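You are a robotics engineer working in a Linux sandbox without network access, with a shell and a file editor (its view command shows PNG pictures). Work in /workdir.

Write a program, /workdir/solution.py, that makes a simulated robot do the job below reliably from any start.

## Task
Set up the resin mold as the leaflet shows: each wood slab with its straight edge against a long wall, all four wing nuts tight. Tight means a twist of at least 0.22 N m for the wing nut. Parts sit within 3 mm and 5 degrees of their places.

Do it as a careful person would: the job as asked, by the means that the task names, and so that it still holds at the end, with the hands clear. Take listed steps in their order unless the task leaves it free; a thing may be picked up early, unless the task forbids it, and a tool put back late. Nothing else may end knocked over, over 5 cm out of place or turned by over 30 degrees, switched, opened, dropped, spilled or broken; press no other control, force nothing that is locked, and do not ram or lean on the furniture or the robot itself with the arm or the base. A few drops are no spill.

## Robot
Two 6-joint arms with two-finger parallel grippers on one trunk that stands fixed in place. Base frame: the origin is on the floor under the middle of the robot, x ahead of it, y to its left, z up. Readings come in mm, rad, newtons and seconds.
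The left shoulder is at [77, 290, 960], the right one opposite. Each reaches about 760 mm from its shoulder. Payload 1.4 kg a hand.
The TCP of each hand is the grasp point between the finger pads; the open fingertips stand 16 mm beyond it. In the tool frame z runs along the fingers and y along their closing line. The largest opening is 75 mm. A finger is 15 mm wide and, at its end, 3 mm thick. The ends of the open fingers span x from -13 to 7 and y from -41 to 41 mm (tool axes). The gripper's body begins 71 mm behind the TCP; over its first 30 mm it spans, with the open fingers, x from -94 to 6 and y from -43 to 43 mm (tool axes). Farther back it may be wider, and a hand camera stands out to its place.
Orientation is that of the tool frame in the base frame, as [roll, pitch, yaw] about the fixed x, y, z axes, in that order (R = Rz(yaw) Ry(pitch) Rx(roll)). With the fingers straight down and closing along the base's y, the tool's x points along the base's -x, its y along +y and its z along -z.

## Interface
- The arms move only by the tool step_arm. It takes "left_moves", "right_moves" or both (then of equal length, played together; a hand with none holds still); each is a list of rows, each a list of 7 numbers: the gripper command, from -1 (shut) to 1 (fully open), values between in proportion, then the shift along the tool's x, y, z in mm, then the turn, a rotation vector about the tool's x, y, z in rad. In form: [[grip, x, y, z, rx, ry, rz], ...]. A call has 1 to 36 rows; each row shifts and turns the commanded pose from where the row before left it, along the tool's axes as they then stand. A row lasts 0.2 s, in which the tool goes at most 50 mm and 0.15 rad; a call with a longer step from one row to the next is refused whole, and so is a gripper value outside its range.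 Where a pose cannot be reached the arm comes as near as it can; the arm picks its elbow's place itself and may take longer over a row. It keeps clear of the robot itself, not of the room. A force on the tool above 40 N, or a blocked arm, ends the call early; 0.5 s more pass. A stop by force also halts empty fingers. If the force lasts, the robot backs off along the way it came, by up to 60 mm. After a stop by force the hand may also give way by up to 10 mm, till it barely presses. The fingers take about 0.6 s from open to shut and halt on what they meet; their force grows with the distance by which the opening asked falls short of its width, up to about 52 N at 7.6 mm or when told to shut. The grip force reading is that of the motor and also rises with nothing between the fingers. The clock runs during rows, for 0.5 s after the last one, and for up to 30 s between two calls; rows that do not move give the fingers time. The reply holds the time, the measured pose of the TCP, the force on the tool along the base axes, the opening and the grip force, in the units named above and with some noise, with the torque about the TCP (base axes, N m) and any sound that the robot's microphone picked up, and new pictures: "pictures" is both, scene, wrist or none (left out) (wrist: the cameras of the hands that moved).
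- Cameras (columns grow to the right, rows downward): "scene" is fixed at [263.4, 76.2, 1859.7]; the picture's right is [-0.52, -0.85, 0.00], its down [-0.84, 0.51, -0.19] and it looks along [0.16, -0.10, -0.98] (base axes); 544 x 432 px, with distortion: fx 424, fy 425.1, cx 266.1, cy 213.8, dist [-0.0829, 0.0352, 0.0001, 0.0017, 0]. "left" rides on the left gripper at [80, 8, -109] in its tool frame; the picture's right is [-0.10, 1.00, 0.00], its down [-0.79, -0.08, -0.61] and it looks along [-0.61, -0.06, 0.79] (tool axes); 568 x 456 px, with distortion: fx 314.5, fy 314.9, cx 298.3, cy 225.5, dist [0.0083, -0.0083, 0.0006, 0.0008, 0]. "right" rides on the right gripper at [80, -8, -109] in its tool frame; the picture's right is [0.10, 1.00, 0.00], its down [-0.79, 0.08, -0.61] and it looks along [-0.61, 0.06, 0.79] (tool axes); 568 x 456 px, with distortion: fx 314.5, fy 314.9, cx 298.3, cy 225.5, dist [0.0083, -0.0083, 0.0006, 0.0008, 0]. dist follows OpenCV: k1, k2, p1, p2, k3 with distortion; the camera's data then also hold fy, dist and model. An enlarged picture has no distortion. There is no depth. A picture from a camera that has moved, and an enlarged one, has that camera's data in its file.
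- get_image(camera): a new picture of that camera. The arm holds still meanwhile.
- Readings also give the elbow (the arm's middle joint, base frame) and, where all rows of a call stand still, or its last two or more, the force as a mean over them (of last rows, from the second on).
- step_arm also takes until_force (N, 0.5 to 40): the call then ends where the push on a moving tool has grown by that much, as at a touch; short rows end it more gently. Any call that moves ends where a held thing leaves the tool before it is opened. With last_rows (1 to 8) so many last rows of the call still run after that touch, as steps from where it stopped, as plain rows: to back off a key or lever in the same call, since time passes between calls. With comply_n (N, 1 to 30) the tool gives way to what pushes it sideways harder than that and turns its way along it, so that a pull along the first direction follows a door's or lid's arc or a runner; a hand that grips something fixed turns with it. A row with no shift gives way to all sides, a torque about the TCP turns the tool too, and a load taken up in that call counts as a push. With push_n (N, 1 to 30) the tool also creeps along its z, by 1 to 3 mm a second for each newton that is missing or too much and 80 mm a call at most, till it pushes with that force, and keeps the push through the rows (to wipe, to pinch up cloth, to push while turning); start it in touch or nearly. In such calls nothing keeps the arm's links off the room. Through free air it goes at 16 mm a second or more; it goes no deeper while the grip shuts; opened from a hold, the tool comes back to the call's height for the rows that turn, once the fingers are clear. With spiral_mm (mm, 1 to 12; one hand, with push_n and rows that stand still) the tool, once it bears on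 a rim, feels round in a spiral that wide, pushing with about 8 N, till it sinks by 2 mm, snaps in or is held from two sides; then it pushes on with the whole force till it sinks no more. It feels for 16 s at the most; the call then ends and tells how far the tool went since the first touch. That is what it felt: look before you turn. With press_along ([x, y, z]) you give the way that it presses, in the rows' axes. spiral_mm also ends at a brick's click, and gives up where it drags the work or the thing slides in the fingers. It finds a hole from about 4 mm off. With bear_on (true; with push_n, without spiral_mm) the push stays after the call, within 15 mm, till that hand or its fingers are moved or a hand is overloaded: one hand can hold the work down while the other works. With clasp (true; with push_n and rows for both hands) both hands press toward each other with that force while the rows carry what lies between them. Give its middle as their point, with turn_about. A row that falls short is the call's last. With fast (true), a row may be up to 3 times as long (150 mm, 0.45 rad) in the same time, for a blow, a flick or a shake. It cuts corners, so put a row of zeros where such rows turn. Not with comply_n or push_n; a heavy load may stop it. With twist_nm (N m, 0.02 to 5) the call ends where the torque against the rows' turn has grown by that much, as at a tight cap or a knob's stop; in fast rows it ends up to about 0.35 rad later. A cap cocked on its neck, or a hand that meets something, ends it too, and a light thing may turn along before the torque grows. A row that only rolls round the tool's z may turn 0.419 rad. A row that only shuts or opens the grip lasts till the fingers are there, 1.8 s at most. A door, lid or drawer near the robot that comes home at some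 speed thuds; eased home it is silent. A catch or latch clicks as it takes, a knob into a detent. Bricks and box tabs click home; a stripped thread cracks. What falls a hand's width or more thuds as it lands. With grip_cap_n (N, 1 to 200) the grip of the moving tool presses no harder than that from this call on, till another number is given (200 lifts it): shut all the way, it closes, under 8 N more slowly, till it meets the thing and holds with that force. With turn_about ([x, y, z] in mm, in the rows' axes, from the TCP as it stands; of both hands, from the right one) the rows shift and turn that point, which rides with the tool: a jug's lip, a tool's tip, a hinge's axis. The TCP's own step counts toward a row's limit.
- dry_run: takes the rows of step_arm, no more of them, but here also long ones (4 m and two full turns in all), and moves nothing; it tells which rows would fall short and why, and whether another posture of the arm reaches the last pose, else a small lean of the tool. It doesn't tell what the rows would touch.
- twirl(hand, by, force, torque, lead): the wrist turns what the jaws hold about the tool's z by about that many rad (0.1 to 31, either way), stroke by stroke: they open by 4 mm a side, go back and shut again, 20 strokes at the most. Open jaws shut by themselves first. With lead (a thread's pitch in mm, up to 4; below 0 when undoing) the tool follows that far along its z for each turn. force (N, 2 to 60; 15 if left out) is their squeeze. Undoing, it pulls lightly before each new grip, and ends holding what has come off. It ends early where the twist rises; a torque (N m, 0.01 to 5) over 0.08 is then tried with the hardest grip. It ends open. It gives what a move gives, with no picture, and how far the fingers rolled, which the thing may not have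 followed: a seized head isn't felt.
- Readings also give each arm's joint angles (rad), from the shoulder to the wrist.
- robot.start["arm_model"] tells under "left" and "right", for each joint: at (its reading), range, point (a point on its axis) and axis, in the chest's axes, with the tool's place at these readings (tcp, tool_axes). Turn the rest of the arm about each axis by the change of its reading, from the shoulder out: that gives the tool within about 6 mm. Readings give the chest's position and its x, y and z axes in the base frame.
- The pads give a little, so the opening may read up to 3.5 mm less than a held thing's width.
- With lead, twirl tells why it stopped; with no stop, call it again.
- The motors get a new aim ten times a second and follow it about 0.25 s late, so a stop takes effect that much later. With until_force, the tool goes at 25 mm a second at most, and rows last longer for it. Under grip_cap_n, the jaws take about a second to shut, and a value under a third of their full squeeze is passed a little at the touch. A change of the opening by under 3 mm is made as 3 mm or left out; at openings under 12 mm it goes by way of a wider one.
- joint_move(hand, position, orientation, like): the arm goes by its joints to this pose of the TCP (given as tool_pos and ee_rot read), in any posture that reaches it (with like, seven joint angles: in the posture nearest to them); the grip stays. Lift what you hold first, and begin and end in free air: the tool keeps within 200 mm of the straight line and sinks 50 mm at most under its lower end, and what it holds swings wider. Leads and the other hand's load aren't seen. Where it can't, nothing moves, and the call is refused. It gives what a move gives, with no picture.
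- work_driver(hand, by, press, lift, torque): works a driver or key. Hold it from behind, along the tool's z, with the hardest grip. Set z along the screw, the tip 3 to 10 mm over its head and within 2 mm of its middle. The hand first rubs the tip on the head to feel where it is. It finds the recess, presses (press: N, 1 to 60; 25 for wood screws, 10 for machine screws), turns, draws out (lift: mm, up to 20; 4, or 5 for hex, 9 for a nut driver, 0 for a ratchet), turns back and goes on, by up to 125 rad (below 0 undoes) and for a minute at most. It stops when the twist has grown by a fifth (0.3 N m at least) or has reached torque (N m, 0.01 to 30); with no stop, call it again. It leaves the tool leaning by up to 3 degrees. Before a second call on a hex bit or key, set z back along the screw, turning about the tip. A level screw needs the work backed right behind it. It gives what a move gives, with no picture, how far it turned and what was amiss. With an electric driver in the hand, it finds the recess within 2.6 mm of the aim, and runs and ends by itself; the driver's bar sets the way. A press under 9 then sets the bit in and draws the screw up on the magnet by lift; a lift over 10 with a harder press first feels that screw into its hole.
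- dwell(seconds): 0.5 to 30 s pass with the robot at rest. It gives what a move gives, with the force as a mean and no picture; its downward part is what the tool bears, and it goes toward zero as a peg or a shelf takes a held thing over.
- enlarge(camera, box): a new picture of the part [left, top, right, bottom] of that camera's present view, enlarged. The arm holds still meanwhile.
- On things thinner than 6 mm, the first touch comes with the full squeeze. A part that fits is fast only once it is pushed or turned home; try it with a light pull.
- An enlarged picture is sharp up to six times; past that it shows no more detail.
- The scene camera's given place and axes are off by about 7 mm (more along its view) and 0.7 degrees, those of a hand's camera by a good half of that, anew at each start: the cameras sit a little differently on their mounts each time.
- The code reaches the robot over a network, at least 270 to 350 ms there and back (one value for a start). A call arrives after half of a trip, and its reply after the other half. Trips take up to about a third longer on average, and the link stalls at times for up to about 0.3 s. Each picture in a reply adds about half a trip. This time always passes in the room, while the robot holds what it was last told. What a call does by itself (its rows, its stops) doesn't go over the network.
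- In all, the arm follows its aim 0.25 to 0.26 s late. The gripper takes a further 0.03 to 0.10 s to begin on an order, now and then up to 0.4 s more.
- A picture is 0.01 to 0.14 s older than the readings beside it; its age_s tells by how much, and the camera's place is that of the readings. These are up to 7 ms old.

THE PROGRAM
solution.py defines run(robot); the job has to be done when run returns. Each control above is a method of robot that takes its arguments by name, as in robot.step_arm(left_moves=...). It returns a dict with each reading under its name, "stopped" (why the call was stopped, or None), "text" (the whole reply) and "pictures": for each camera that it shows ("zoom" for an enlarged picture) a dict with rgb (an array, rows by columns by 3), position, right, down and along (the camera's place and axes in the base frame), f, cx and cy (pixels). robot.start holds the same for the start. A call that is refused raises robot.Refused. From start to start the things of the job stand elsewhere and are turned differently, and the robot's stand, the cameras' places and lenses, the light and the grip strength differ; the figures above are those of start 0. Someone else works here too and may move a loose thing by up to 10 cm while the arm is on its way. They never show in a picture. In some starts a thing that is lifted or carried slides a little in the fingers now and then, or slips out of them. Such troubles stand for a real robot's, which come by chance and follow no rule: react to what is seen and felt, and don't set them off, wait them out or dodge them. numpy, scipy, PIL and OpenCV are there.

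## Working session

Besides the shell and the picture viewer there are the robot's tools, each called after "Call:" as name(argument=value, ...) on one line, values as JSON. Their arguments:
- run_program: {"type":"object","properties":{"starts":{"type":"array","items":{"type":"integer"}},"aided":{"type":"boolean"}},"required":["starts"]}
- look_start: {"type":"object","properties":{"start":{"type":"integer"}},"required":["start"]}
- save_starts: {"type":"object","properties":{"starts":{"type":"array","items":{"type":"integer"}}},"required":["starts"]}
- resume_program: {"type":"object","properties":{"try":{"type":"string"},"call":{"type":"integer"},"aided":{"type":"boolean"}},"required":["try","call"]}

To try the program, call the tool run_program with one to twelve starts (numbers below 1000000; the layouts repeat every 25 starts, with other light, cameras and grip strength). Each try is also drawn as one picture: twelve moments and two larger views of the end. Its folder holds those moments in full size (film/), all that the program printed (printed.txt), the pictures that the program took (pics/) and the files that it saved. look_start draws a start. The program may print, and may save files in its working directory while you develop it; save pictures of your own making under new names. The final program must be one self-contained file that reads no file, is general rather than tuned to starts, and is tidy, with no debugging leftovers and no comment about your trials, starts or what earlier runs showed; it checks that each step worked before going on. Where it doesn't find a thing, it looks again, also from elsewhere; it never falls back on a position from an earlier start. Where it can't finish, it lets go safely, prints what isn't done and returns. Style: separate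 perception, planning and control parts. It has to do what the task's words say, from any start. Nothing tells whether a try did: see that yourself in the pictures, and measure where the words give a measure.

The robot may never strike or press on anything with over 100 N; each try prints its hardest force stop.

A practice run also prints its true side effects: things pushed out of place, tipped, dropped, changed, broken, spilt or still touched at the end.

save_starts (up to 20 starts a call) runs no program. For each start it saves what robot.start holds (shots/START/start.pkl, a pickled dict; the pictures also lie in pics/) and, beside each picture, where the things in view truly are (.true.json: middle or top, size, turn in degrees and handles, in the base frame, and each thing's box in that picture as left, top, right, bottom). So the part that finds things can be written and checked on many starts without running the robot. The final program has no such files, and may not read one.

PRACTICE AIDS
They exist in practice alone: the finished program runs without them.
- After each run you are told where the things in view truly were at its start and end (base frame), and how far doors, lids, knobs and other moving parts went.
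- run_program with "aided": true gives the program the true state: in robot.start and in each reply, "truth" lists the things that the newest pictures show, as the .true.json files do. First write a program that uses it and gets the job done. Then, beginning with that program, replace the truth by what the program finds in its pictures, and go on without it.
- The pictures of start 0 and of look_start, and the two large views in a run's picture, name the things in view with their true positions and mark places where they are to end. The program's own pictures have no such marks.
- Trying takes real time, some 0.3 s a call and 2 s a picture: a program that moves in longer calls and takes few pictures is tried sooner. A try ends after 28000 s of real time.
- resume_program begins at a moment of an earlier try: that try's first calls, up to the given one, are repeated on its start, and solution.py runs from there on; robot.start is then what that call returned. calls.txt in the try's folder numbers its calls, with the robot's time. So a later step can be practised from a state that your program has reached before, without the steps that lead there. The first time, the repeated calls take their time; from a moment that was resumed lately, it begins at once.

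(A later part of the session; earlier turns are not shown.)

View /workdir/view/a.png

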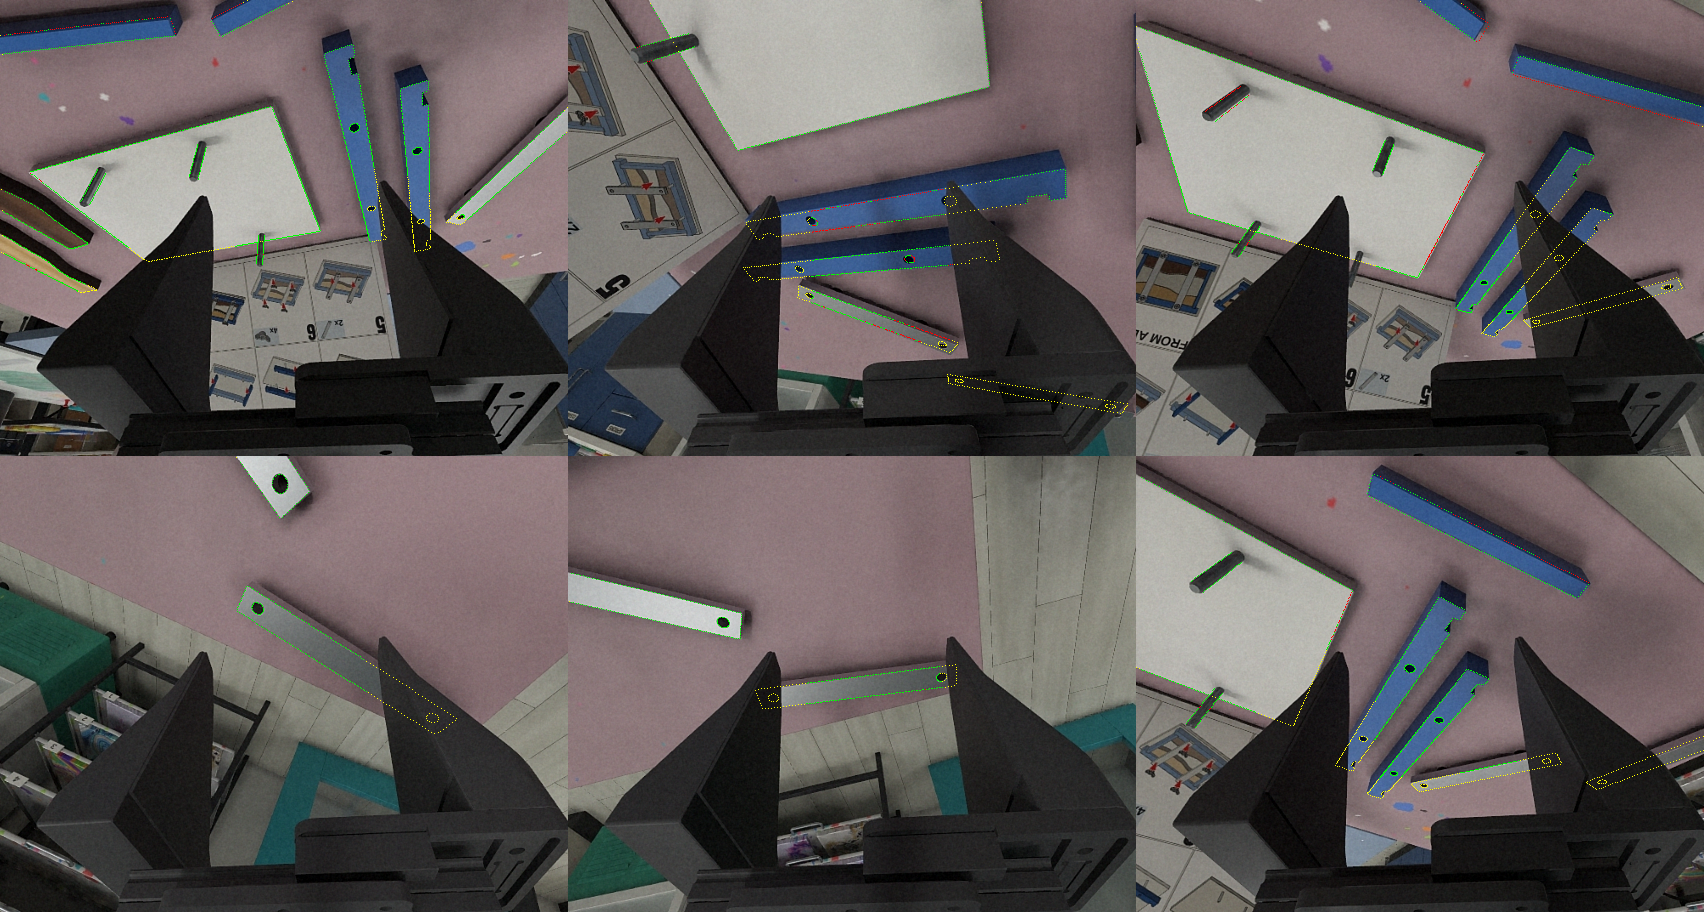

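```bash
cd /workdir; ls; ls src dev runs; cat src/a_geometry.py src/b_models.py
```

```text
dev
pics
runs
shots
solution.py
src
start0
view
dev:
calib.pkl
core.py
data.py
e1.py
e2.py
e3.py
e4.py
kin0.py
lib0.py
maps.pkl
meas0.py
meas1.py
mon.py
mont.py
t1.py
t2.py
t3.py

runs:
003_start11
004_start0
005_start8
006_start19
006_start3
006_start8
007_start0
007_start10
007_start16
007_start18
007_start22
007_start9

src:
a_geometry.py
b_models.py
c_vision.py
"""Sets up the resin mold: long walls, short walls, slabs, clamp bars and wing nuts.

Lengths are in mm, angles in rad unless a name says otherwise, poses are 4 x 4 matrices.
The parts of this file: geometry, models, perception, planning, control, the job.
"""
import itertools

import cv2
import numpy as np
from scipy import ndimage
from scipy.spatial import ConvexHull
from scipy.spatial.transform import Rotation

# ======================================================================================
# Geometry
# ======================================================================================
inv = np.linalg.inv
norm = np.linalg.norm
rad = np.radians
UP = np.array([0.0, 0.0, 1.0])


def rot(vector):
    return cv2.Rodrigues(np.asarray(vector, float))[0]


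def rotvec(matrix):
    return Rotation.from_matrix(matrix[:3, :3]).as_rotvec()


def rot_x(angle):
    c, s = np.cos(angle), np.sin(angle)
    return np.array([[1, 0, 0], [0, c, -s], [0, s, c]])


def rot_y(angle):
    c, s = np.cos(angle), np.sin(angle)
    return np.array([[c, 0, s], [0, 1, 0], [-s, 0, c]])


def rot_z(angle):
    c, s = np.cos(angle), np.sin(angle)
    return np.array([[c, -s, 0], [s, c, 0], [0, 0, 1]])


def pose(rotation=np.eye(3), position=(0, 0, 0)):
    out = np.eye(4)
    out[:3, :3], out[:3, 3] = rotation, position
    return out


def flat(x, y, z, yaw=0.0):
    return pose(rot_z(yaw), (x, y, z))


def yaw_of(frame):
    return np.arctan2(frame[1, 0], frame[0, 0])


def wrap(angle, period=2 * np.pi):
    return (angle + period / 2) % period - period / 2


def apply(frame, points):
    return np.asarray(points, float) @ frame[:3, :3].T + frame[:3, 3]


def shifted(frame, step):
    return pose(frame[:3, :3], frame[:3, 3] + step)


def raised(frame, height):
    return shifted(frame, UP * height)


def turned(frame, vector, pivot):
    """The frame, turned by a rotation vector about a point."""
    turn = rot(vector)
    return pose(turn @ frame[:3, :3], turn @ (frame[:3, 3] - pivot) + pivot)


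def nudged(frame, twist):
    return pose(rot(twist[3:]) @ frame[:3, :3], frame[:3, 3] + twist[:3])


def difference(frame, origin):
    """The twist that nudges origin to frame."""
    return np.r_[frame[:3, 3] - origin[:3, 3], rotvec(frame[:3, :3] @ origin[:3, :3].T)]


def blend(start, end, share):
    return nudged(start, share * difference(end, start))


def spread(shift, turn_deg):
    """Six standard deviations of a pose, from one or three values for each half."""
    return np.r_[np.ones(3) * shift, rad(np.ones(3) * turn_deg)]


def rectangle(length, width):
    return np.array([[-1, -1], [1, -1], [1, 1], [-1, 1]]) * [length / 2, width / 2]


def circle(x, y, radius, count=12):
    angles = np.arange(count) * 2 * np.pi / count
    return np.c_[x + radius * np.cos(angles), y + radius * np.sin(angles)]


def at_height(points, z):
    return np.c_[points, np.full(len(points), float(z))]


def prism(outline, low, high):
    return np.vstack([at_height(outline, low), at_height(outline, high)])


class Solid:
    """The convex hull of some points."""

    def __init__(self, corners):
        self.corners = np.asarray(corners, float)
        planes = np.unique(ConvexHull(self.corners).equations.round(4), axis=0)
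        self.normals, self.offsets = planes[:, :3], planes[:, 3]

    def distance(self, points):
        """About how far the points are outside; negative inside."""
        return (points @ self.normals.T + self.offsets).max(axis=-1)

    def hides(self, eye, points, margin):
        """Whether the solid, grown by the margin, lies between the eye and each point."""
        start = self.normals @ eye + self.offsets - margin
        rate = (points - eye) @ self.normals.T
        crossing = -start / np.where(np.abs(rate) < 1e-9, 1e-9, rate)
        enter = np.where(rate < 0, crossing, 0).max(axis=1)
        leave = np.where(rate >= 0, crossing, 1).min(axis=1)
        return enter < np.minimum(leave, 1)

# ======================================================================================
# Models of the parts, the hand and the arm
# ======================================================================================
STUD_X, STUD_Y, STUD_RADIUS, STUD_TOP = 60.0, 81.0, 4.0, 65.0
PLATE_TOP = 12.0
WALL_HEIGHT = 26.0
NOTCH_X, NOTCH_WIDTH, NOTCH_DEPTH = 116.0, 13.0, 5.0
BARK = 2.2


class Shape:
    """A part as the cameras see it: a top face with holes and posts, over a solid body.

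    Its x runs along its length and its z up from its underside.
    """

    def __init__(self, name, colour, outline, height, holes=(), posts=(), hull=None, period=2 * np.pi):
        self.name, self.colour, self.height, self.period = name, colour, height, period
        self.outline, self.holes, self.posts = np.asarray(outline, float), holes, posts
        self.footprint = self.outline if hull is None else hull
        self.length, self.width = np.ptp(self.footprint, axis=0)
        self.body = Solid(prism(self.footprint, 0, height))
        self.post_solids = [Solid(prism(circle(x, y, STUD_RADIUS), height, top)) for x, y, top in posts]
        self.solids = [self.body] + self.post_solids
        self.top = max([height] + [top for _, _, top in posts])
        self.rim, self.outward = self._rim()
        self.face = self._face()

    def _rim(self):
        points, normals = [], []
        for a, b in zip(self.outline, np.roll(self.outline, -1, axis=0)):
            length = norm(b - a)
            along = (b - a) / length
            count = max(1, int((length - 1) / 1.5))
            for s in (np.arange(count) + 0.5) * (length - 1) / count + 0.5:
                points.append(a + s * along)
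                normals.append([along[1], -along[0]])
        for x, y, radius in self.holes:
            ring = circle(0, 0, 1, 28)
            points.extend(ring * radius + [x, y])
            normals.extend(-ring)
        return at_height(points, self.height), at_height(normals, 0)

    def _face(self):
        step = max(1.5, np.sqrt(self.length * self.width / 250))
        xs, ys = (np.arange(-size / 2 + step / 2, size / 2, step) for size in (self.length, self.width))
        contour = self.outline.astype(np.float32)
        inside = [(x, y) for x in xs for y in ys
                  if cv2.pointPolygonTest(contour, (x, y), True) > 1.2
                  and all(np.hypot(x - hx, y - hy) > r + 1.2 for hx, hy, r in self.holes)]
        return at_height(inside, self.height)


def long_wall_outline():
    near, far, inner = NOTCH_X - NOTCH_WIDTH / 2, NOTCH_X + NOTCH_WIDTH / 2, 11 - NOTCH_DEPTH
    half = [(132, 11), (far, 11), (far, inner), (near, inner), (near, 11)]
    return [(-132, -11), (132, -11)] + half + [(-x, y) for x, y in half[::-1]]


def slab_shape(name, widths):
    """A slab from its widths at even steps; the straight edge is on its -y side."""
    xs, edge = np.linspace(108.5, -108.5, len(widths)), -(max(widths) + BARK) / 2
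    wavy = np.c_[xs, edge + np.array(widths[::-1])]
    straight = [(-108.5, edge), (108.5, edge)]
    shape = Shape(name + " slab", name, np.vstack([straight, wavy]), 18.0,
                  hull=np.vstack([straight, wavy + [0, BARK]]))
    return shape


STUDS = [(sx * STUD_X, sy * STUD_Y) for sy in (-1, 1) for sx in (-1, 1)]
BASE = Shape("mold base", "white", rectangle(280, 200), PLATE_TOP,
             posts=[(x, y, STUD_TOP) for x, y in STUDS], period=np.pi)
LONG_WALL = Shape("long wall", "blue", long_wall_outline(), WALL_HEIGHT,
                  holes=[(-STUD_X, 0, 4.5), (STUD_X, 0, 4.5)])
SHORT_WALL = Shape("short wall", "blue", rectangle(149, 12), WALL_HEIGHT, period=np.pi)
WALNUT = slab_shape("walnut", [32.1, 30.9, 30.7, 31.8, 32.7, 33.4, 33.6, 34.1, 34.7, 36.6, 39.8, 43.0,
                               45.4, 46.2, 45.3, 43.3, 41.2, 39.8, 39.0, 38.3, 37.0, 35.4])
MAPLE = slab_shape("maple", [33.0, 36.4, 40.3, 43.0, 44.3, 44.4, 43.5, 42.7, 42.3, 42.2, 41.9, 40.8,
                             38.3, 34.8, 31.6, 29.8, 29.3, 30.4, 32.4, 34.2, 35.3, 35.8])
BAR = Shape("clamp bar", "metal", rectangle(190, 24), 18.0,
            holes=[(-STUD_Y, 0, 4.7), (STUD_Y, 0, 4.7)], period=np.pi)
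NUT = Shape("wing nut", "metal", circle(0, 0, 8.2, 20), 10.0, holes=[(0, 0, 4.1)], period=np.pi)


def hand_solids(opening):
    """The fingers and the gripper's body, in the tool's axes."""
    solids = []
    for side in (-1, 1):
        tip = [(x, y, 16) for x in (-7, 6) for y in (0, 3.5)]
        bend = [(x, y, -22) for x in (-28, 8) for y in (0, 14)]
        root = [(x, y, -71) for x in (-60, 9) for y in (0, 33)]
        for corners in (tip + bend, bend + root):
            solids.append(Solid(np.array(corners) * [1, side, 1] + [0, side * opening / 2, 0]))
    solids.append(Solid(list(itertools.product((-94, 9), (-opening / 2 - 36, opening / 2 + 36), (-101, -68)))))
    return solids
```

```bash
cd /workdir; cat src/c_vision.py; cat dev/core.py dev/data.py dev/mon.py
```

```text
# ======================================================================================
# Perception: pictures, and fitting the models to their edges
# ======================================================================================
class View:
    """One picture with its camera's data."""

    def __init__(self, picture):
        self.rgb = np.ascontiguousarray(picture["rgb"], np.float32)
        self.size = np.array(self.rgb.shape[1::-1])
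        self.focal = np.array([picture["f"], picture.get("fy", picture["f"])], float)
        self.centre = np.array([picture["cx"], picture["cy"]], float)
        self.dist = np.asarray(picture.get("dist", np.zeros(5)), float)
        axes = np.array([picture["right"], picture["down"], picture["along"]], float).T
        self.pose = pose(Rotation.from_matrix(axes).as_matrix(), picture["position"])

    def project(self, points):
        """Pixels of points that are given in the camera's axes."""
        xy = np.clip(points[..., :2] / np.maximum(points[..., 2:], 1.0), -1.6, 1.6)
        x, y = xy[..., 0], xy[..., 1]
        k1, k2, p1, p2, k3 = self.dist
        r2 = x * x + y * y
        radial = 1 + r2 * (k1 + r2 * (k2 + r2 * k3))
        bent = np.stack([x * radial + 2 * p1 * x * y + p2 * (r2 + 2 * x * x),
                         y * radial + p1 * (r2 + 2 * y * y) + 2 * p2 * x * y], axis=-1)
        return bent * self.focal + self.centre

    def shows(self, pixels, border=3):
        return ((pixels > border) & (pixels < self.size - 1 - border)).all(axis=-1)

    def sample(self, pixels):
        grid = pixels.reshape(len(pixels), -1, 2).astype(np.float32)
        out = cv2.remap(self.rgb, grid[..., 0], grid[..., 1], cv2.INTER_CUBIC, borderMode=cv2.BORDER_REPLICATE)
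        return out.reshape(pixels.shape[:-1] + (3,)).clip(0, 255)


def tint(rgb):
    """Redness, blueness and brightness on logarithmic scales."""
    log = np.log(rgb + 12.0)
    return np.stack([log[..., 0] - log[..., 1], log[..., 2] - log[..., 1], log[..., 1]], axis=-1)


class Body:
    """A shape at a pose. With a spread, a fit may move it about that far from its start."""

    def __init__(self, shape, frame, sigma=None):
        self.shape, self.pose, self.start, self.sigma = shape, frame, frame, sigma
        self.seen, self.support, self.sigma_after = 0, 0.0, sigma


def hidden(eye, points, blockers):
    out = np.zeros(len(points), bool)
    for frame, solids, margin in blockers:
        back = inv(frame)
        local_eye, local = apply(back, eye), apply(back, points)
        for solid in solids:
            out |= solid.hides(local_eye, local, margin)
    return out


def post_outlines(shape, eye):
    """Points and outward normals along the sides of a shape's posts, seen from the eye."""
    points, normals = [], []
    for x, y, top in shape.posts:
        ray = np.array([x, y]) - eye[:2]
        if norm(ray) > 5 * STUD_RADIUS:
            across = np.array([-ray[1], ray[0], 0]) / norm(ray)
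            for z, side in itertools.product(np.arange(shape.height + 4, top - 2.5, 1.5), (-1, 1)):
                points.append([x, y, z] + side * STUD_RADIUS * across)
                normals.append(side * across)
    return np.reshape(points, (-1, 3)), np.reshape(normals, (-1, 3))


def find_edges(view, camera, body, blockers, reach):
    """Looks across each visible edge of a body, up to reach pixels to either side.

    Returns the edge points, their normals in the picture, and for each the positions
    along the normal and the merits of the best few edges found there.
    """
    shape, eye = body.shape, camera[:3, 3]
    to_camera = inv(camera) @ body.pose
    sides, side_normals = post_outlines(shape, apply(inv(body.pose), eye))
    points, normals = np.vstack([shape.rim, sides]), np.vstack([shape.outward, side_normals])
    on_post = np.arange(len(points)) >= len(shape.rim)
    tangents = np.where(on_post[:, None], UP, np.cross(UP, normals))
    pixels = view.project(apply(to_camera, points))
    keep = view.shows(pixels) & (apply(to_camera, points)[:, 2] > 30)
    if not keep.any():
        return None
    own = [(body.pose, shape.post_solids, 1.0)]
    world = apply(body.pose, points)
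    keep[keep] = ~hidden(eye, world[keep], blockers)
    keep[~on_post] &= ~hidden(eye, world[~on_post], own)
    along = view.project(apply(to_camera, points + 0.5 * tangents)) - pixels
    outward = view.project(apply(to_camera, points + 0.5 * normals)) - pixels
    weight = np.minimum(norm(along, axis=1), 1.5)
    along /= np.maximum(norm(along, axis=1, keepdims=True), 1e-9)
    across = along[:, ::-1] * [1, -1]
    across *= np.where((across * outward).sum(axis=1) < 0, -1, 1)[:, None]
    face_pixels = view.project(apply(to_camera, shape.face))
    face = view.shows(face_pixels)
    face[face] = ~hidden(eye, apply(body.pose, shape.face[face]), blockers + own)
    if keep.sum() < 6 or face.sum() < 3:
        return None
    face_tint = np.median(tint(view.sample(face_pixels[face])), axis=0)
    points, pixels, along, across, on_post, weight = (
        a[keep] for a in (points, pixels, along, across, on_post, weight))

    offsets = np.arange(-reach - 4, reach + 4.1, 0.5)
    line = pixels[:, None] + offsets[:, None] * across[:, None]
    profile = sum(view.sample(line + k * along[:, None]) for k in (-1, 0, 1)) / 3
    slope = ndimage.gaussian_filter1d(profile, 1.5, axis=1, order=1) * 2
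    strength = norm(slope, axis=2)
    tints = tint(ndimage.uniform_filter1d(profile, 3, axis=1))
    inside, outside = np.roll(tints, 5, axis=1), np.roll(tints, -5, axis=1)
    scale = [0.09, 0.09, 0.55 if shape.colour == "metal" else 0.3]
    like_inside, like_outside = (1 / (1 + (((t - face_tint) / scale) ** 2).sum(axis=2)) for t in (inside, outside))
    fitting = like_inside * (1.15 - like_outside)
    darker_inside = np.clip((outside - inside)[..., 2] / 0.3, 0, 1)
    merit = strength ** 2 / (strength ** 2 + 49) * np.where(on_post[:, None], darker_inside, fitting)
    before, after = np.roll(strength, 1, axis=1), np.roll(strength, -1, axis=1)
    merit *= (strength > before) & (strength >= after) & (strength > 3) & (np.abs(offsets) <= reach)
    exact = offsets + 0.25 * (before - after) / np.minimum(before - 2 * strength + after, -1e-6)
    best = np.argsort(-merit, axis=1)[:, :3]
    found = np.take_along_axis(exact, best, axis=1) + (pixels * across).sum(axis=1, keepdims=True)
    return points, across, found, np.take_along_axis(merit, best, axis=1), weight


def fit(views, camera, bodies, hand=(), reaches=(10, 5, 2.5), margin=1.0):
    """Moves the camera and the bodies, each within its spread, till models and edges agree.

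    camera is a Body without a shape, whose pose turns about its pivot; all views are
    taken from it. hand lists what else hides things: (pose, solids, margin).
    """
    movable = [item for item in [camera] + bodies if item.sigma is not None]
    slot = {id(item): slice(6 * i, 6 * i + 6) for i, item in enumerate(movable)}
    prior = np.concatenate([1 / item.sigma ** 2 for item in movable])
    coarsest = min(view.focal[0] for view in views)
    for reach in reaches:
        matches = []
        for body, view in itertools.product(bodies, views):
            blockers = list(hand) + [(other.pose, other.shape.solids, margin) for other in bodies if other is not body]
            zoom = view.focal[0] / coarsest
            edges = find_edges(view, camera.pose @ camera.offset, body, blockers, np.ceil(reach * zoom))
            if edges is not None:
                matches.append((body, view, zoom, edges))
        for width in np.geomspace(0.6, 0.2, 4) * reach:
            normal = np.diag(prior)
            gradient = prior * np.concatenate([difference(item.pose, item.start) for item in movable])
            tally = {id(body): np.zeros(2) for body in bodies}
            lens = camera.pose @ camera.offset
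            for body, view, zoom, (points, across, found, merit, weight) in matches:
                world = apply(body.pose, points)
                local = apply(inv(lens), world)
                errors = (view.project(local) * across).sum(axis=1, keepdims=True) - found
                trust = merit / (1 + (errors / (width * zoom)) ** 2) ** 2
                pick = trust.argmax(axis=1)[:, None]
                error, trust, merit = (np.take_along_axis(a, pick, axis=1)[:, 0] for a in (errors, trust, merit))
                tally[id(body)] += [weight.sum(), weight @ ((np.abs(error) < 0.6 + 0.5 * zoom) & (merit > 0.04))]
                pull = across * view.focal / local[:, 2:]
                pull = np.c_[pull, -(pull * local[:, :2]).sum(axis=1) / local[:, 2]] @ lens[:3, :3].T
                jacobian = np.zeros((len(points), len(prior)))
                for item, sign in ((camera, -1), (body, 1)):
                    if item.sigma is not None:
                        jacobian[:, slot[id(item)]] = sign * np.c_[pull, np.cross(world - item.pose[:3, 3], pull)]
                weights = weight * trust / (zoom * (0.6 + 0.3 * width) ** 2)
                normal += jacobian.T @ (jacobian * weights[:, None])
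                gradient += jacobian.T @ (weights * error)
            step = -np.linalg.solve(normal, gradient)
            for item in movable:
                item.pose = nudged(item.pose, step[slot[id(item)]])
    covariance = inv(normal)
    for item in movable:
        item.sigma_after = np.sqrt(np.diag(covariance)[slot[id(item)]])
    for body in bodies:
        body.seen, agreeing = tally[id(body)]
        body.support = agreeing / max(body.seen, 1)
    return matches


class Camera(Body):
    """A camera for fit: it rides at an offset on a pose that may be moved."""

    def __init__(self, frame, offset=np.eye(4), sigma=None):
        super().__init__(None, frame, sigma)
        self.offset = offset


# ======================================================================================
# Perception: colours, and searching for things by them
# ======================================================================================
def table_tint(view):
    """The tint of the pink table top: the commonest colour that is neither grey nor wood."""
    tints = tint(cv2.blur(view.rgb, (5, 5))[::4, ::4]).reshape(-1, 3)
    pink = tints[(tints[:, 0] > 0.07) & (tints[:, 1] > -0.08) & (tints.sum(axis=1) > 4.3)
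                 & (tints[:, 0] + tints[:, 1] > 0.12) & (tints[:, 0] > tints[:, 1])]
    if len(pink) < 100:
        return None
    middle = np.median(pink, axis=0)
    near = pink[norm((pink - middle)[:, :2], axis=1) < 0.06]
    return np.r_[np.median(near[:, :2], axis=0), np.percentile(near[:, 2], 65)] if len(near) else middle


# Tints relative to the table's: usual value and tolerance.
COLOURS = {"table": ((0, 0, -0.1), (0.06, 0.06, 0.6)),
           "blue": ((-0.54, 0.37, -0.2), (0.2, 0.13, 0.3)),
           "white": ((-0.15, -0.05, 0.35), (0.06, 0.06, 0.25)),
           "metal": ((-0.15, -0.04, 0.1), (0.06, 0.06, 0.55)),
           "maple": ((0.0, -0.36, 0.17), (0.1, 0.12, 0.35)),
           "walnut": ((0.1, -0.2, -0.6), (0.08, 0.08, 0.35))}


def colour_map(view, colour, table):
    """How well each pixel has the colour, from 0 to 1."""
    usual, tolerance = COLOURS[colour]
    off = (((tint(cv2.GaussianBlur(view.rgb, (0, 0), 0.8)) - table - usual) / tolerance) ** 2).sum(axis=2)
    return (1 / (1 + (off / 2) ** 2)).astype(np.float32)


def clear_pixels(view, lens, blockers):
    """1 where none of the blockers covers the picture, else 0."""
    mask = np.ones(view.rgb.shape[:2], np.float32)
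    for frame, solids, _ in blockers:
        for solid in solids:
            corners = apply(inv(lens) @ frame, solid.corners)
            corners[:, 2] = np.maximum(corners[:, 2], 10)
            pixels = corners[:, :2] / corners[:, 2:] * view.focal + view.centre
            cv2.fillConvexPoly(mask, cv2.convexHull(pixels.round().astype(np.int32)), 0)
    return cv2.erode(mask, np.ones((5, 5), np.uint8))


def sweep(view, camera, bodies, item, table, hand=()):
    """Moves one item (the camera or a body) within its spread till the colours agree."""
    lens = camera.pose @ camera.offset
    clear = clear_pixels(view, lens, hand)
    maps = {colour: (colour_map(view, colour, table) - 0.4) * clear
            for colour in {body.shape.colour for body in bodies}}
    probes = []
    for body in bodies:
        shape = body.shape
        every = max(1, len(shape.rim) // 70)
        rim, outward = shape.rim[::every], shape.outward[::every]
        depth = min(6.0, shape.width / 4)
        points = np.vstack([rim - depth * outward, rim + depth * outward])
        probes.append((shape.colour, apply(body.pose, points), np.repeat([every, -0.7 * every], len(rim))))
    random = np.random.default_rng(0)
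    twists = random.normal(size=(2000, 6)) * item.sigma
    pivot = item.pose[:3, 3]
    for blur in (6, 4, 3, 2, 1.5, 1):
        turns, scores = Rotation.from_rotvec(twists[:, 3:]).as_matrix(), np.zeros(len(twists))
        for colour, points, weights in probes:
            if item is camera:
                moved = (points - pivot - twists[:, None, :3]) @ turns + pivot
            else:
                moved = (points - pivot) @ turns.transpose(0, 2, 1) + pivot + twists[:, None, :3]
            pixels = view.project(apply(inv(lens), moved)).astype(np.float32)
            soft = cv2.GaussianBlur(maps[colour], (0, 0), blur)
            scores += cv2.remap(soft, pixels[..., 0], pixels[..., 1], cv2.INTER_LINEAR) @ weights
        scores -= 0.004 * np.abs(scores).max() * ((twists / item.sigma) ** 2).sum(axis=1)
        best = twists[np.argsort(-scores)[:25]]
        mix = random.integers(len(best), size=(3, 800))
        twists = np.vstack([best, best[mix[0] // 2] + 0.5 * (best[mix[1]] - best[mix[2]])])
    item.pose = nudged(item.pose, best[0])

import sys,glob
for f in sorted(glob.glob('/workdir/src/[a-z]_*.py')): exec(compile(open(f).read(),f,'exec'))
np.set_printoptions(precision=2,suppress=True,linewidth=180)
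sys.path.insert(0,'/workdir/dev')
from data import *
def draw(view,lens,bodies,matches=(),sc=1):
    im=cv2.resize(view.rgb.astype(np.uint8),None,fx=sc,fy=sc,interpolation=cv2.INTER_CUBIC)
    dot=lambda p,c: cv2.circle(im,(int(round((p[0]+.5)*sc-.5)),int(round((p[1]+.5)*sc-.5))),0,c,-1)
    for b in bodies:
        for p in view.project(apply(inv(lens)@b.pose,b.shape.rim))[::2]: dot(p,(255,255,0))
    for b,v,zoom,(pts,ac,found,merit,w) in matches:
        if v is not view: continue
        px=view.project(apply(inv(lens)@b.pose,pts));e=np.abs((px*ac).sum(1,keepdims=True)-found)+99*(merit<.04)
        for p,k in zip(px,e.min(1)): dot(p,(0,255,0) if k<.6+.5*zoom else (255,0,0))
    return im
def true_bodies(s,sigma=None):
    out=[];T=truth(s)
    if not any(t['name']=='mold base' for t in T):
        T.append(dict(name='mold base',centre=[570,{3:100,15:50}.get(s%25,0),0],yaw=-90))
    for t in T:
        sh,off={'mold base':(BASE,0),'long mold wall':(LONG_WALL,0),'short mold wall':(SHORT_WALL,90),'walnut slab':(WALNUT,0),'maple slab':(MAPLE,0),'clamp bar':(BAR,90),'wing nut':(NUT,0)}.get(t['name'],(None,0))
        if sh: out.append(Body(sh,flat(*t['centre'][:2],740,rad(t['yaw']+off)),sigma))
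    return out
import pickle,cv2,numpy as np,json,glob,re
def load(s,run='007'):
    D=pickle.load(open(f'/workdir/runs/{run}_start{s}/D.pkl','rb'))
    for d in D: d['rgb']=cv2.imdecode(d['rgb'],1)
    return D
def truth(s):
    th={}
    for c in ['scene','left','right']:
        for t in json.load(open(f'/workdir/shots/{s%25}/pics/000_{c}.true.json'))['things']:
            th[(t['name'],tuple(t['centre']))]=t
    return list(th.values())
def sheet(ims,cols,sc=1,out='a'):
    ims=[cv2.resize(i,None,fx=sc,fy=sc,interpolation=cv2.INTER_AREA if sc<1 else cv2.INTER_CUBIC) for i in ims]
    ims=[np.dstack([i]*3) if i.ndim==2 else i for i in ims]
    H=max(i.shape[0] for i in ims);W=max(i.shape[1] for i in ims)
    ims=[np.pad(i,((0,H-i.shape[0]),(0,W-i.shape[1]),(0,0))) for i in ims]
    while len(ims)%cols: ims.append(np.zeros((H,W,3),np.uint8))
    cv2.imwrite('/workdir/view/'+out+'.png',np.vstack([np.hstack(ims[i:i+cols]) for i in range(0,len(ims),cols)])[:,:,::-1])
import sys,cv2,numpy as np
# mon.py out cols scale files...
out,cols,sc=sys.argv[1],int(sys.argv[2]),float(sys.argv[3])
ims=[]
for f in sys.argv[4:]:
    im=cv2.imread(f); im=cv2.resize(im,None,fx=sc,fy=sc,interpolation=cv2.INTER_AREA if sc<1 else cv2.INTER_CUBIC)
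    cv2.putText(im,f.split('/')[-1][:-4],(4,14),0,0.45,(0,255,255),1); ims.append(im)
H=max(i.shape[0] for i in ims);W=max(i.shape[1] for i in ims)
ims=[np.pad(i,((0,H-i.shape[0]),(0,W-i.shape[1]),(0,0))) for i in ims]
while len(ims)%cols: ims.append(np.zeros((H,W,3),np.uint8))
cv2.imwrite('/workdir/view/'+out+'.png',np.vstack([np.hstack(ims[i:i+cols]) for i in range(0,len(ims),cols)]))
```

```bash
cd /workdir; cat dev/lib0.py; cat dev/e4.py; cat dev/t3.py
```

```text
import numpy as np, cv2, pickle, time
from scipy.spatial.transform import Rotation as Ro
np.set_printoptions(precision=2,suppress=True,linewidth=160)
DOWN=np.diag([-1.,1,-1])
def rot(v): return cv2.Rodrigues(np.asarray(v,float))[0]
def rvec(R): return Ro.from_matrix(R).as_rotvec()
def Rx(a): return rot([a,0,0])
def Ry(a): return rot([0,a,0])
def Rz(a): return rot([0,0,a])
def pose(R,p):
    T=np.eye(4);T[:3,:3]=R;T[:3,3]=p;return T
inv=np.linalg.inv
SIDE={'left':1,'right':-1}
def ik(hand,T):
    s=SIDE[hand];R=T[:3,:3];c=T[:3,3]-R@[44,0,166.3]-[60,300*s,960]
    a=np.arctan2(c[1],c[0]);M=Rz(-a)@R@DOWN
    w=np.arcsin(-M[1,2]);pit=np.arctan2(M[0,2],M[2,2]);r=np.arctan2(M[1,0],M[1,1])
    psi=pit+np.pi
    u=np.hypot(c[0],c[1])-20-74*np.sin(psi);v=c[2]-74*np.cos(psi)
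    d=np.hypot(u,v);L1,L2=264,252.24
    ce=np.clip((d*d-L1*L1-L2*L2)/(2*L1*L2),-1,1);e=np.arccos(ce)
    q2=np.arctan2(u,v)-np.arctan2(L2*np.sin(e),L1+L2*np.cos(e));q4=e+np.arctan2(60,245)
    return np.array([-s*a,q2,0,q4,psi-q2-q4,np.pi/2+s*w,s*r]),d
def tool(hand,p,tilt=0,roll=0):
    s=SIDE[hand];a=np.arctan2(p[1]-300*s,p[0]-60)
    return pose(Rz(a)@Ry(-np.radians(tilt))@Rz(np.radians(roll))@DOWN,p)
class Arm:
    def __init__(s,robot,hand):
        s.r=robot;s.h=hand;s.last=robot.start;s.cmd=s.meas();s.g=1.;s.log=[]
    def meas(s):
        return pose(Ro.from_euler('xyz',s.last[s.h+'_ee_rot']).as_matrix(),s.last[s.h+'_tool_pos'])
    def rows(s,A,B,step=30,ang=0.12):
        D=inv(A)@B;w=rvec(D[:3,:3]);n=max(1,int(np.ceil(max(np.linalg.norm(D[:3,3])/step,np.linalg.norm(w)/ang))))
        out=[]
        for i in range(n):
            d=rot(w*i/n).T@D[:3,3]/n
            out.append([s.g,*map(float,d),*map(float,w/n)])
        return out
    def send(s,rows,**k):
        k.setdefault('pictures','none')
        for i in range(0,len(rows),36):
            s.last=s.r.step_arm(**{s.h+'_moves':rows[i:i+36]},**k)
            if s.last['stopped']: print('STOP',s.last['stopped']);break
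        return s.last
    def go(s,T,step=30,ang=0.12,**k):
        r=s.send(s.rows(s.cmd,T,step,ang),**k);s.cmd=T.copy();return r
    def rep(s,tag=''):
        M=s.meas();L=s.last
        print(tag,'t%.1f'%L['clock'],'p',M[:3,3],'err',M[:3,3]-s.cmd[:3,3],np.degrees(rvec(M[:3,:3]@s.cmd[:3,:3].T)),'F',L[s.h+'_wrist_force'],'T',L[s.h+'_ft_torque'],'w',L[s.h+'_grip_width'],L[s.h+'_finger_force'])
def proj(p,X):
    X=np.asarray(X,float)-p['position'];c=X@np.array([p['right'],p['down'],p['along']]).T
    return c[...,:2]/c[...,2:]*p['f']+[p['cx'],p['cy']]
def zoom_at(robot,cam,pic,X,k):
    u,v=proj(pic,X);H,W=pic['rgb'].shape[:2];w,h=W/k,H/k
    l=int(np.clip(u-w/2,0,W-w));t=int(np.clip(v-h/2,0,H-h))
    return robot.enlarge(camera=cam,box=[l,t,int(l+w),int(t+h)])['pictures']['zoom']
def fk(hand,q):
    s=SIDE[hand];A=Rz(-s*q[0]);psi=q[1]+q[3]+q[4]
    R=A@Ry(psi-np.pi)@Rx(s*(q[5]-np.pi/2))@Rz(s*q[6])@DOWN
    c=A@(np.array([20,0,0])+Ry(q[1])@[0,0,264]+Ry(q[1]+q[3])@[-60,0,245]+Ry(psi)@[0,0,74])
    return pose(R,c+[60,300*s,960]+R@[44,0,166.3])
def goq(A,q,step=30,ang=.12,**k):
    q0=ik(A.h,A.cmd)[0];n=1
    while True:
        Ts=[A.cmd]+[fk(A.h,q0+(q-q0)*(i+1)/n) for i in range(n)]
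        rows=[A.rows(a,b,step,ang) for a,b in zip(Ts,Ts[1:])]
        if all(len(r)==1 for r in rows): break
        n+=1
    A.send([r[0] for r in rows],**k);A.cmd=Ts[-1]
def run(robot):
    D=[];rng=np.random.default_rng(int(robot.start['pictures']['scene']['f']*10))
    L=Arm(robot,'left');R=Arm(robot,'right')
    def keep(n,p,A=None):
        d=dict(p);d['name']=n;d['rgb']=cv2.imencode('.png',p['rgb'])[1]
        if A: d.update(hand=A.h,tool=A.meas(),cmd=A.cmd.copy(),q=A.last[A.h+'_joint angles'],w=A.last[A.h+'_grip_width'])
        D.append(d)
    def shot(A,n):
        A.send([[A.g,0,0,0,0,0,0]],pictures='wrist');p=A.last['pictures'][A.h];keep(n,p,A);return p
    park=lambda A: goq(A,ik(A.h,tool(A.h,[110,SIDE[A.h]*540,1000]))[0])
    park(L);park(R)
    sc=robot.get_image(camera='scene')['pictures']['scene'];keep('scene',sc)
    th=robot.start['truth'];th=th['things'] if isinstance(th,dict) else th
    y0=np.mean([t['centre'][1] for t in th if t['name']=='short mold wall'])
    x0=np.mean([t['centre'][0] for t in th if t['name']=='short mold wall'])+170
    for y in (-380,-190,0,190,400):
        keep('tile',zoom_at(robot,'scene',sc,[x0-20,y0+y,750],2.6))
    for A in (L,R):
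        s=SIDE[A.h]
        goq(A,ik(A.h,tool(A.h,[x0-130,y0+s*60,930],15))[0])
        p=shot(A,'first')
        T=A.meas()
        for k in (-1,1): keep('tip',zoom_at(robot,A.h,p,T[:3,3]+T[:3,:3]@[0,k*40,5],3),A)
        n=0
        while n<14:
            P=[rng.uniform(x0-220,x0-30),y0+s*rng.uniform(-80,330),rng.uniform(840,900)]
            q,d=ik(A.h,tool(A.h,P,rng.uniform(-8,25),rng.uniform(-105,105)))
            if d>505 or abs(q[4])>1.5 or abs(q[6])>2: continue
            C=fk(A.h,q)@[80,0,-109,1]
            if C[2]<900: continue
            up=A.cmd.copy();up[2,3]=max(up[2,3],890);A.go(up)
            T=fk(A.h,q);T[2,3]+=30
            goq(A,ik(A.h,T)[0]);goq(A,q)
            if n==7: A.g=-.4
            shot(A,'view');n+=1
        up=A.cmd.copy();up[2,3]=900;A.go(up)
        park(A)
    pickle.dump(D,open('D.pkl','wb'))
exec(open('/workdir/dev/core.py').read())
import time
MAPS=pickle.load(open('dev/maps.pkl','rb'))
SH={s.name:s for s in (BASE,LONG_WALL,SHORT_WALL,WALNUT,MAPLE,BAR)}
OUT={};ims=[]
for s in [0,9,10,16,18,22]:
    D=load(s);V=[View(d) for d in D if d['name']=='tile']
    B=[b for b in true_bodies(s) if b.shape is not NUT]
    piv=pose(position=(550,0,750));off=inv(piv)@V[0].pose
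    cam=Camera(piv,off,spread([15,15,8],.7));sweep(V[2],cam,B,cam,table_tint(V[2]));fit(V,cam,B)
    for b in B: b.sigma=spread([.5,.5,.01],[.01,.01,.4])
    fit(V,cam,B,reaches=(5,2.5,2.5));MAPS[s]=[(b.shape.name,b.pose) for b in B]
    st=pickle.load(open(f'shots/{s}/start.pkl','rb'))
    for h in ('left','right'):
        X=inv(pose(Rotation.from_euler('xyz',st[h+'_ee_rot']).as_matrix(),st[h+'_tool_pos']))@View(st['pictures'][h]).pose
        line=[]
        for d in D:
            if d.get('hand')!=h or d['name']=='tip': continue
            v=View(d);B=[Body(SH[n],p) for n,p in MAPS[s]]
            T=v.pose@inv(X);cam=Camera(T,X,spread(6,3))
            hand=lambda:[(cam.pose,hand_solids(d['w']),5.)]
            t0=time.time();sweep(v,cam,B,cam,table_tint(v),hand());t1=time.time()
            M=fit([v],cam,B,hand(),reaches=(10,6,3,2.5));seen=sum(b.seen for b in B);sup=sum(b.seen*b.support for b in B)/seen
            OUT.setdefault((s,h),[]).append(dict(read=T,tool=d['tool'],cmd=d['cmd'],q=d['q'],X=X,true=cam.pose,sup=sup,seen=seen,sig=cam.sigma_after))
            line.append('%.2f'%sup)
            if s==9 and h=='left' and len(ims)<6: ims.append(draw(v,cam.pose@X,B,M))
        print(s,h,' '.join(line),round(t1-t0,2),round(time.time()-t1,2))
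pickle.dump(MAPS,open('dev/maps.pkl','wb'));pickle.dump(OUT,open('dev/calib.pkl','wb'))
sheet(ims,3,1)
for k in [(0,'left'),(9,'right')]:
  for o in OUT[k]: print(difference(o['true'],o['read'])*[1,1,1,57.3,57.3,57.3],np.array(o['q']),o['sig']*[1,1,1,57,57,57])
```

```bash
cd /workdir; ls start0/pics runs/005_start8 runs/007_start0 pics | head -120; cat shots/0/pics/000_scene.true.json | head -c 5000
```

```text
pics:

runs/005_start8:
D.pkl
calls.txt
film
film.png
l_bar.png
l_bar_z.png
l_wall.png
l_wall_z1.png
l_wall_z2.png
pics
printed.txt
r_base.png
r_base2.png
r_nut.png
r_nut2.png
r_nut2_z.png
r_nut2_z2.png
r_nut_z.png
r_open.png
r_shut.png
r_stud.png
r_tipA.png
r_tipB.png
r_tipC.png
s_L1a.png
s_L1b.png
s_S.png
s_bar.png
s_base.png
s_base1.png
s_base2.png
s_base3.png
s_base4.png
s_slabs.png
s_walls.png
solution.py

runs/007_start0:
D.pkl
calls.txt
film
film.png
pics
printed.txt
solution.py

start0/pics:
000_left.json
000_left.png
000_right.json
000_right.png
000_scene.json
000_scene.png
{"time_s": 0.0, "things": [{"name": "long mold wall", "centre": [564.0, 175.0, 753.0], "size": [264.0, 22.0, 26.0], "yaw": 1.0, "tilt": 0, "foot_top_z": [740.0, 766.0], "box": [147, 171, 192, 240]}, {"name": "short mold wall", "centre": [365.0, 108.0, 753.0], "size": [12.0, 149.0, 26.0], "yaw": 4.0, "tilt": 0, "foot_top_z": [740.0, 766.0], "box": [235, 247, 259, 265]}, {"name": "walnut slab", "centre": [578.0, -194.0, 749.0], "size": [217.0, 48.0, 18.0], "yaw": -5.0, "tilt": 0, "foot_top_z": [740.0, 758.0], "box": [267, 105, 303, 163]}, {"name": "clamp bar", "centre": [507.0, 347.0, 749.0], "size": [24.0, 190.0, 18.0], "yaw": 84.0, "tilt": 0, "foot_top_z": [740.0, 758.0], "box": [111, 233, 147, 302]}, {"name": "long mold wall", "centre": [618.0, 266.0, 753.0], "size": [264.0, 22.0,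 26.0], "yaw": 1.0, "tilt": 0, "foot_top_z": [740.0, 766.0], "box": [108, 172, 165, 260]}, {"name": "short mold wall", "centre": [414.0, -144.0, 753.0], "size": [12.0, 149.0, 26.0], "yaw": -11.0, "tilt": 0, "foot_top_z": [740.0, 766.0], "box": [279, 202, 300, 213]}, {"name": "maple slab", "centre": [502.0, -312.0, 749.0], "size": [217.0, 47.0, 18.0], "yaw": -2.0, "tilt": 0, "foot_top_z": [740.0, 758.0], "box": [314, 107, 352, 159]}, {"name": "clamp bar", "centre": [569.0, 426.0, 749.0], "size": [24.0, 190.0, 18.0], "yaw": -103.0, "tilt": 0, "foot_top_z": [740.0, 758.0], "box": [79, 227, 106, 299]}, {"name": "wing nut", "centre": [392.0, -433.0, 750.0], "size": [38.0, 18.0, 20.0], "yaw": -129.0, "tilt": 0, "foot_top_z": [740.0, 760.0], "box": [391, 151, 405, 158]}, {"name": "wing nut", "centre": [446.0, -442.0, 750.0], "size": [38.0, 18.0, 20.0], "yaw": 84.0, "tilt": 0, "foot_top_z": [740.0, 760.0], "box": [383, 133, 396, 141]}, {"name": "wing nut", "centre": [490.0, -385.0, 750.0], "size": [38.0, 18.0, 20.0], "yaw": 96.0, "tilt": 0, "foot_top_z": [740.0, 760.0], "box": [358, 129, 369, 139]}, {"name": "wing nut", "centre": [709.0, -273.0, 750.0], "size": [38.0, 18.0, 20.0], "yaw": 104.0, "tilt": 0, "foot_top_z": [740.0, 760.0], "box": [283, 86, 293, 96]}, {"name": "mold base", "centre": [570.0, 0.0, 772.0], "size": [280.0, 200.0, 65.0], "yaw": -90.0, "tilt": 0, "foot_top_z": [740.0, 805.0], "box": [167, 125, 294, 225]}]}
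```

View /workdir/start0/pics/000_scene.png

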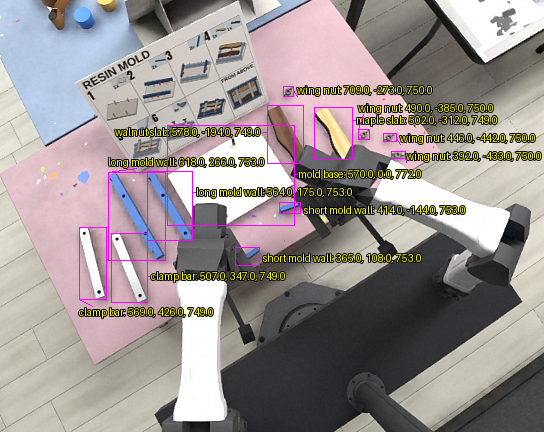

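```bash
cd /workdir; python dev/mon.py a 2 1.4 runs/005_start8/s_L1a.png runs/005_start8/s_L1b.png; python dev/mon.py b 3 0.9 runs/005_start8/r_nut_z.png runs/005_start8/r_nut2_z.png runs/005_start8/r_stud.png runs/005_start8/r_base.png runs/005_start8/r_shut.png runs/005_start8/r_open.png
```

```text
(no output)
```

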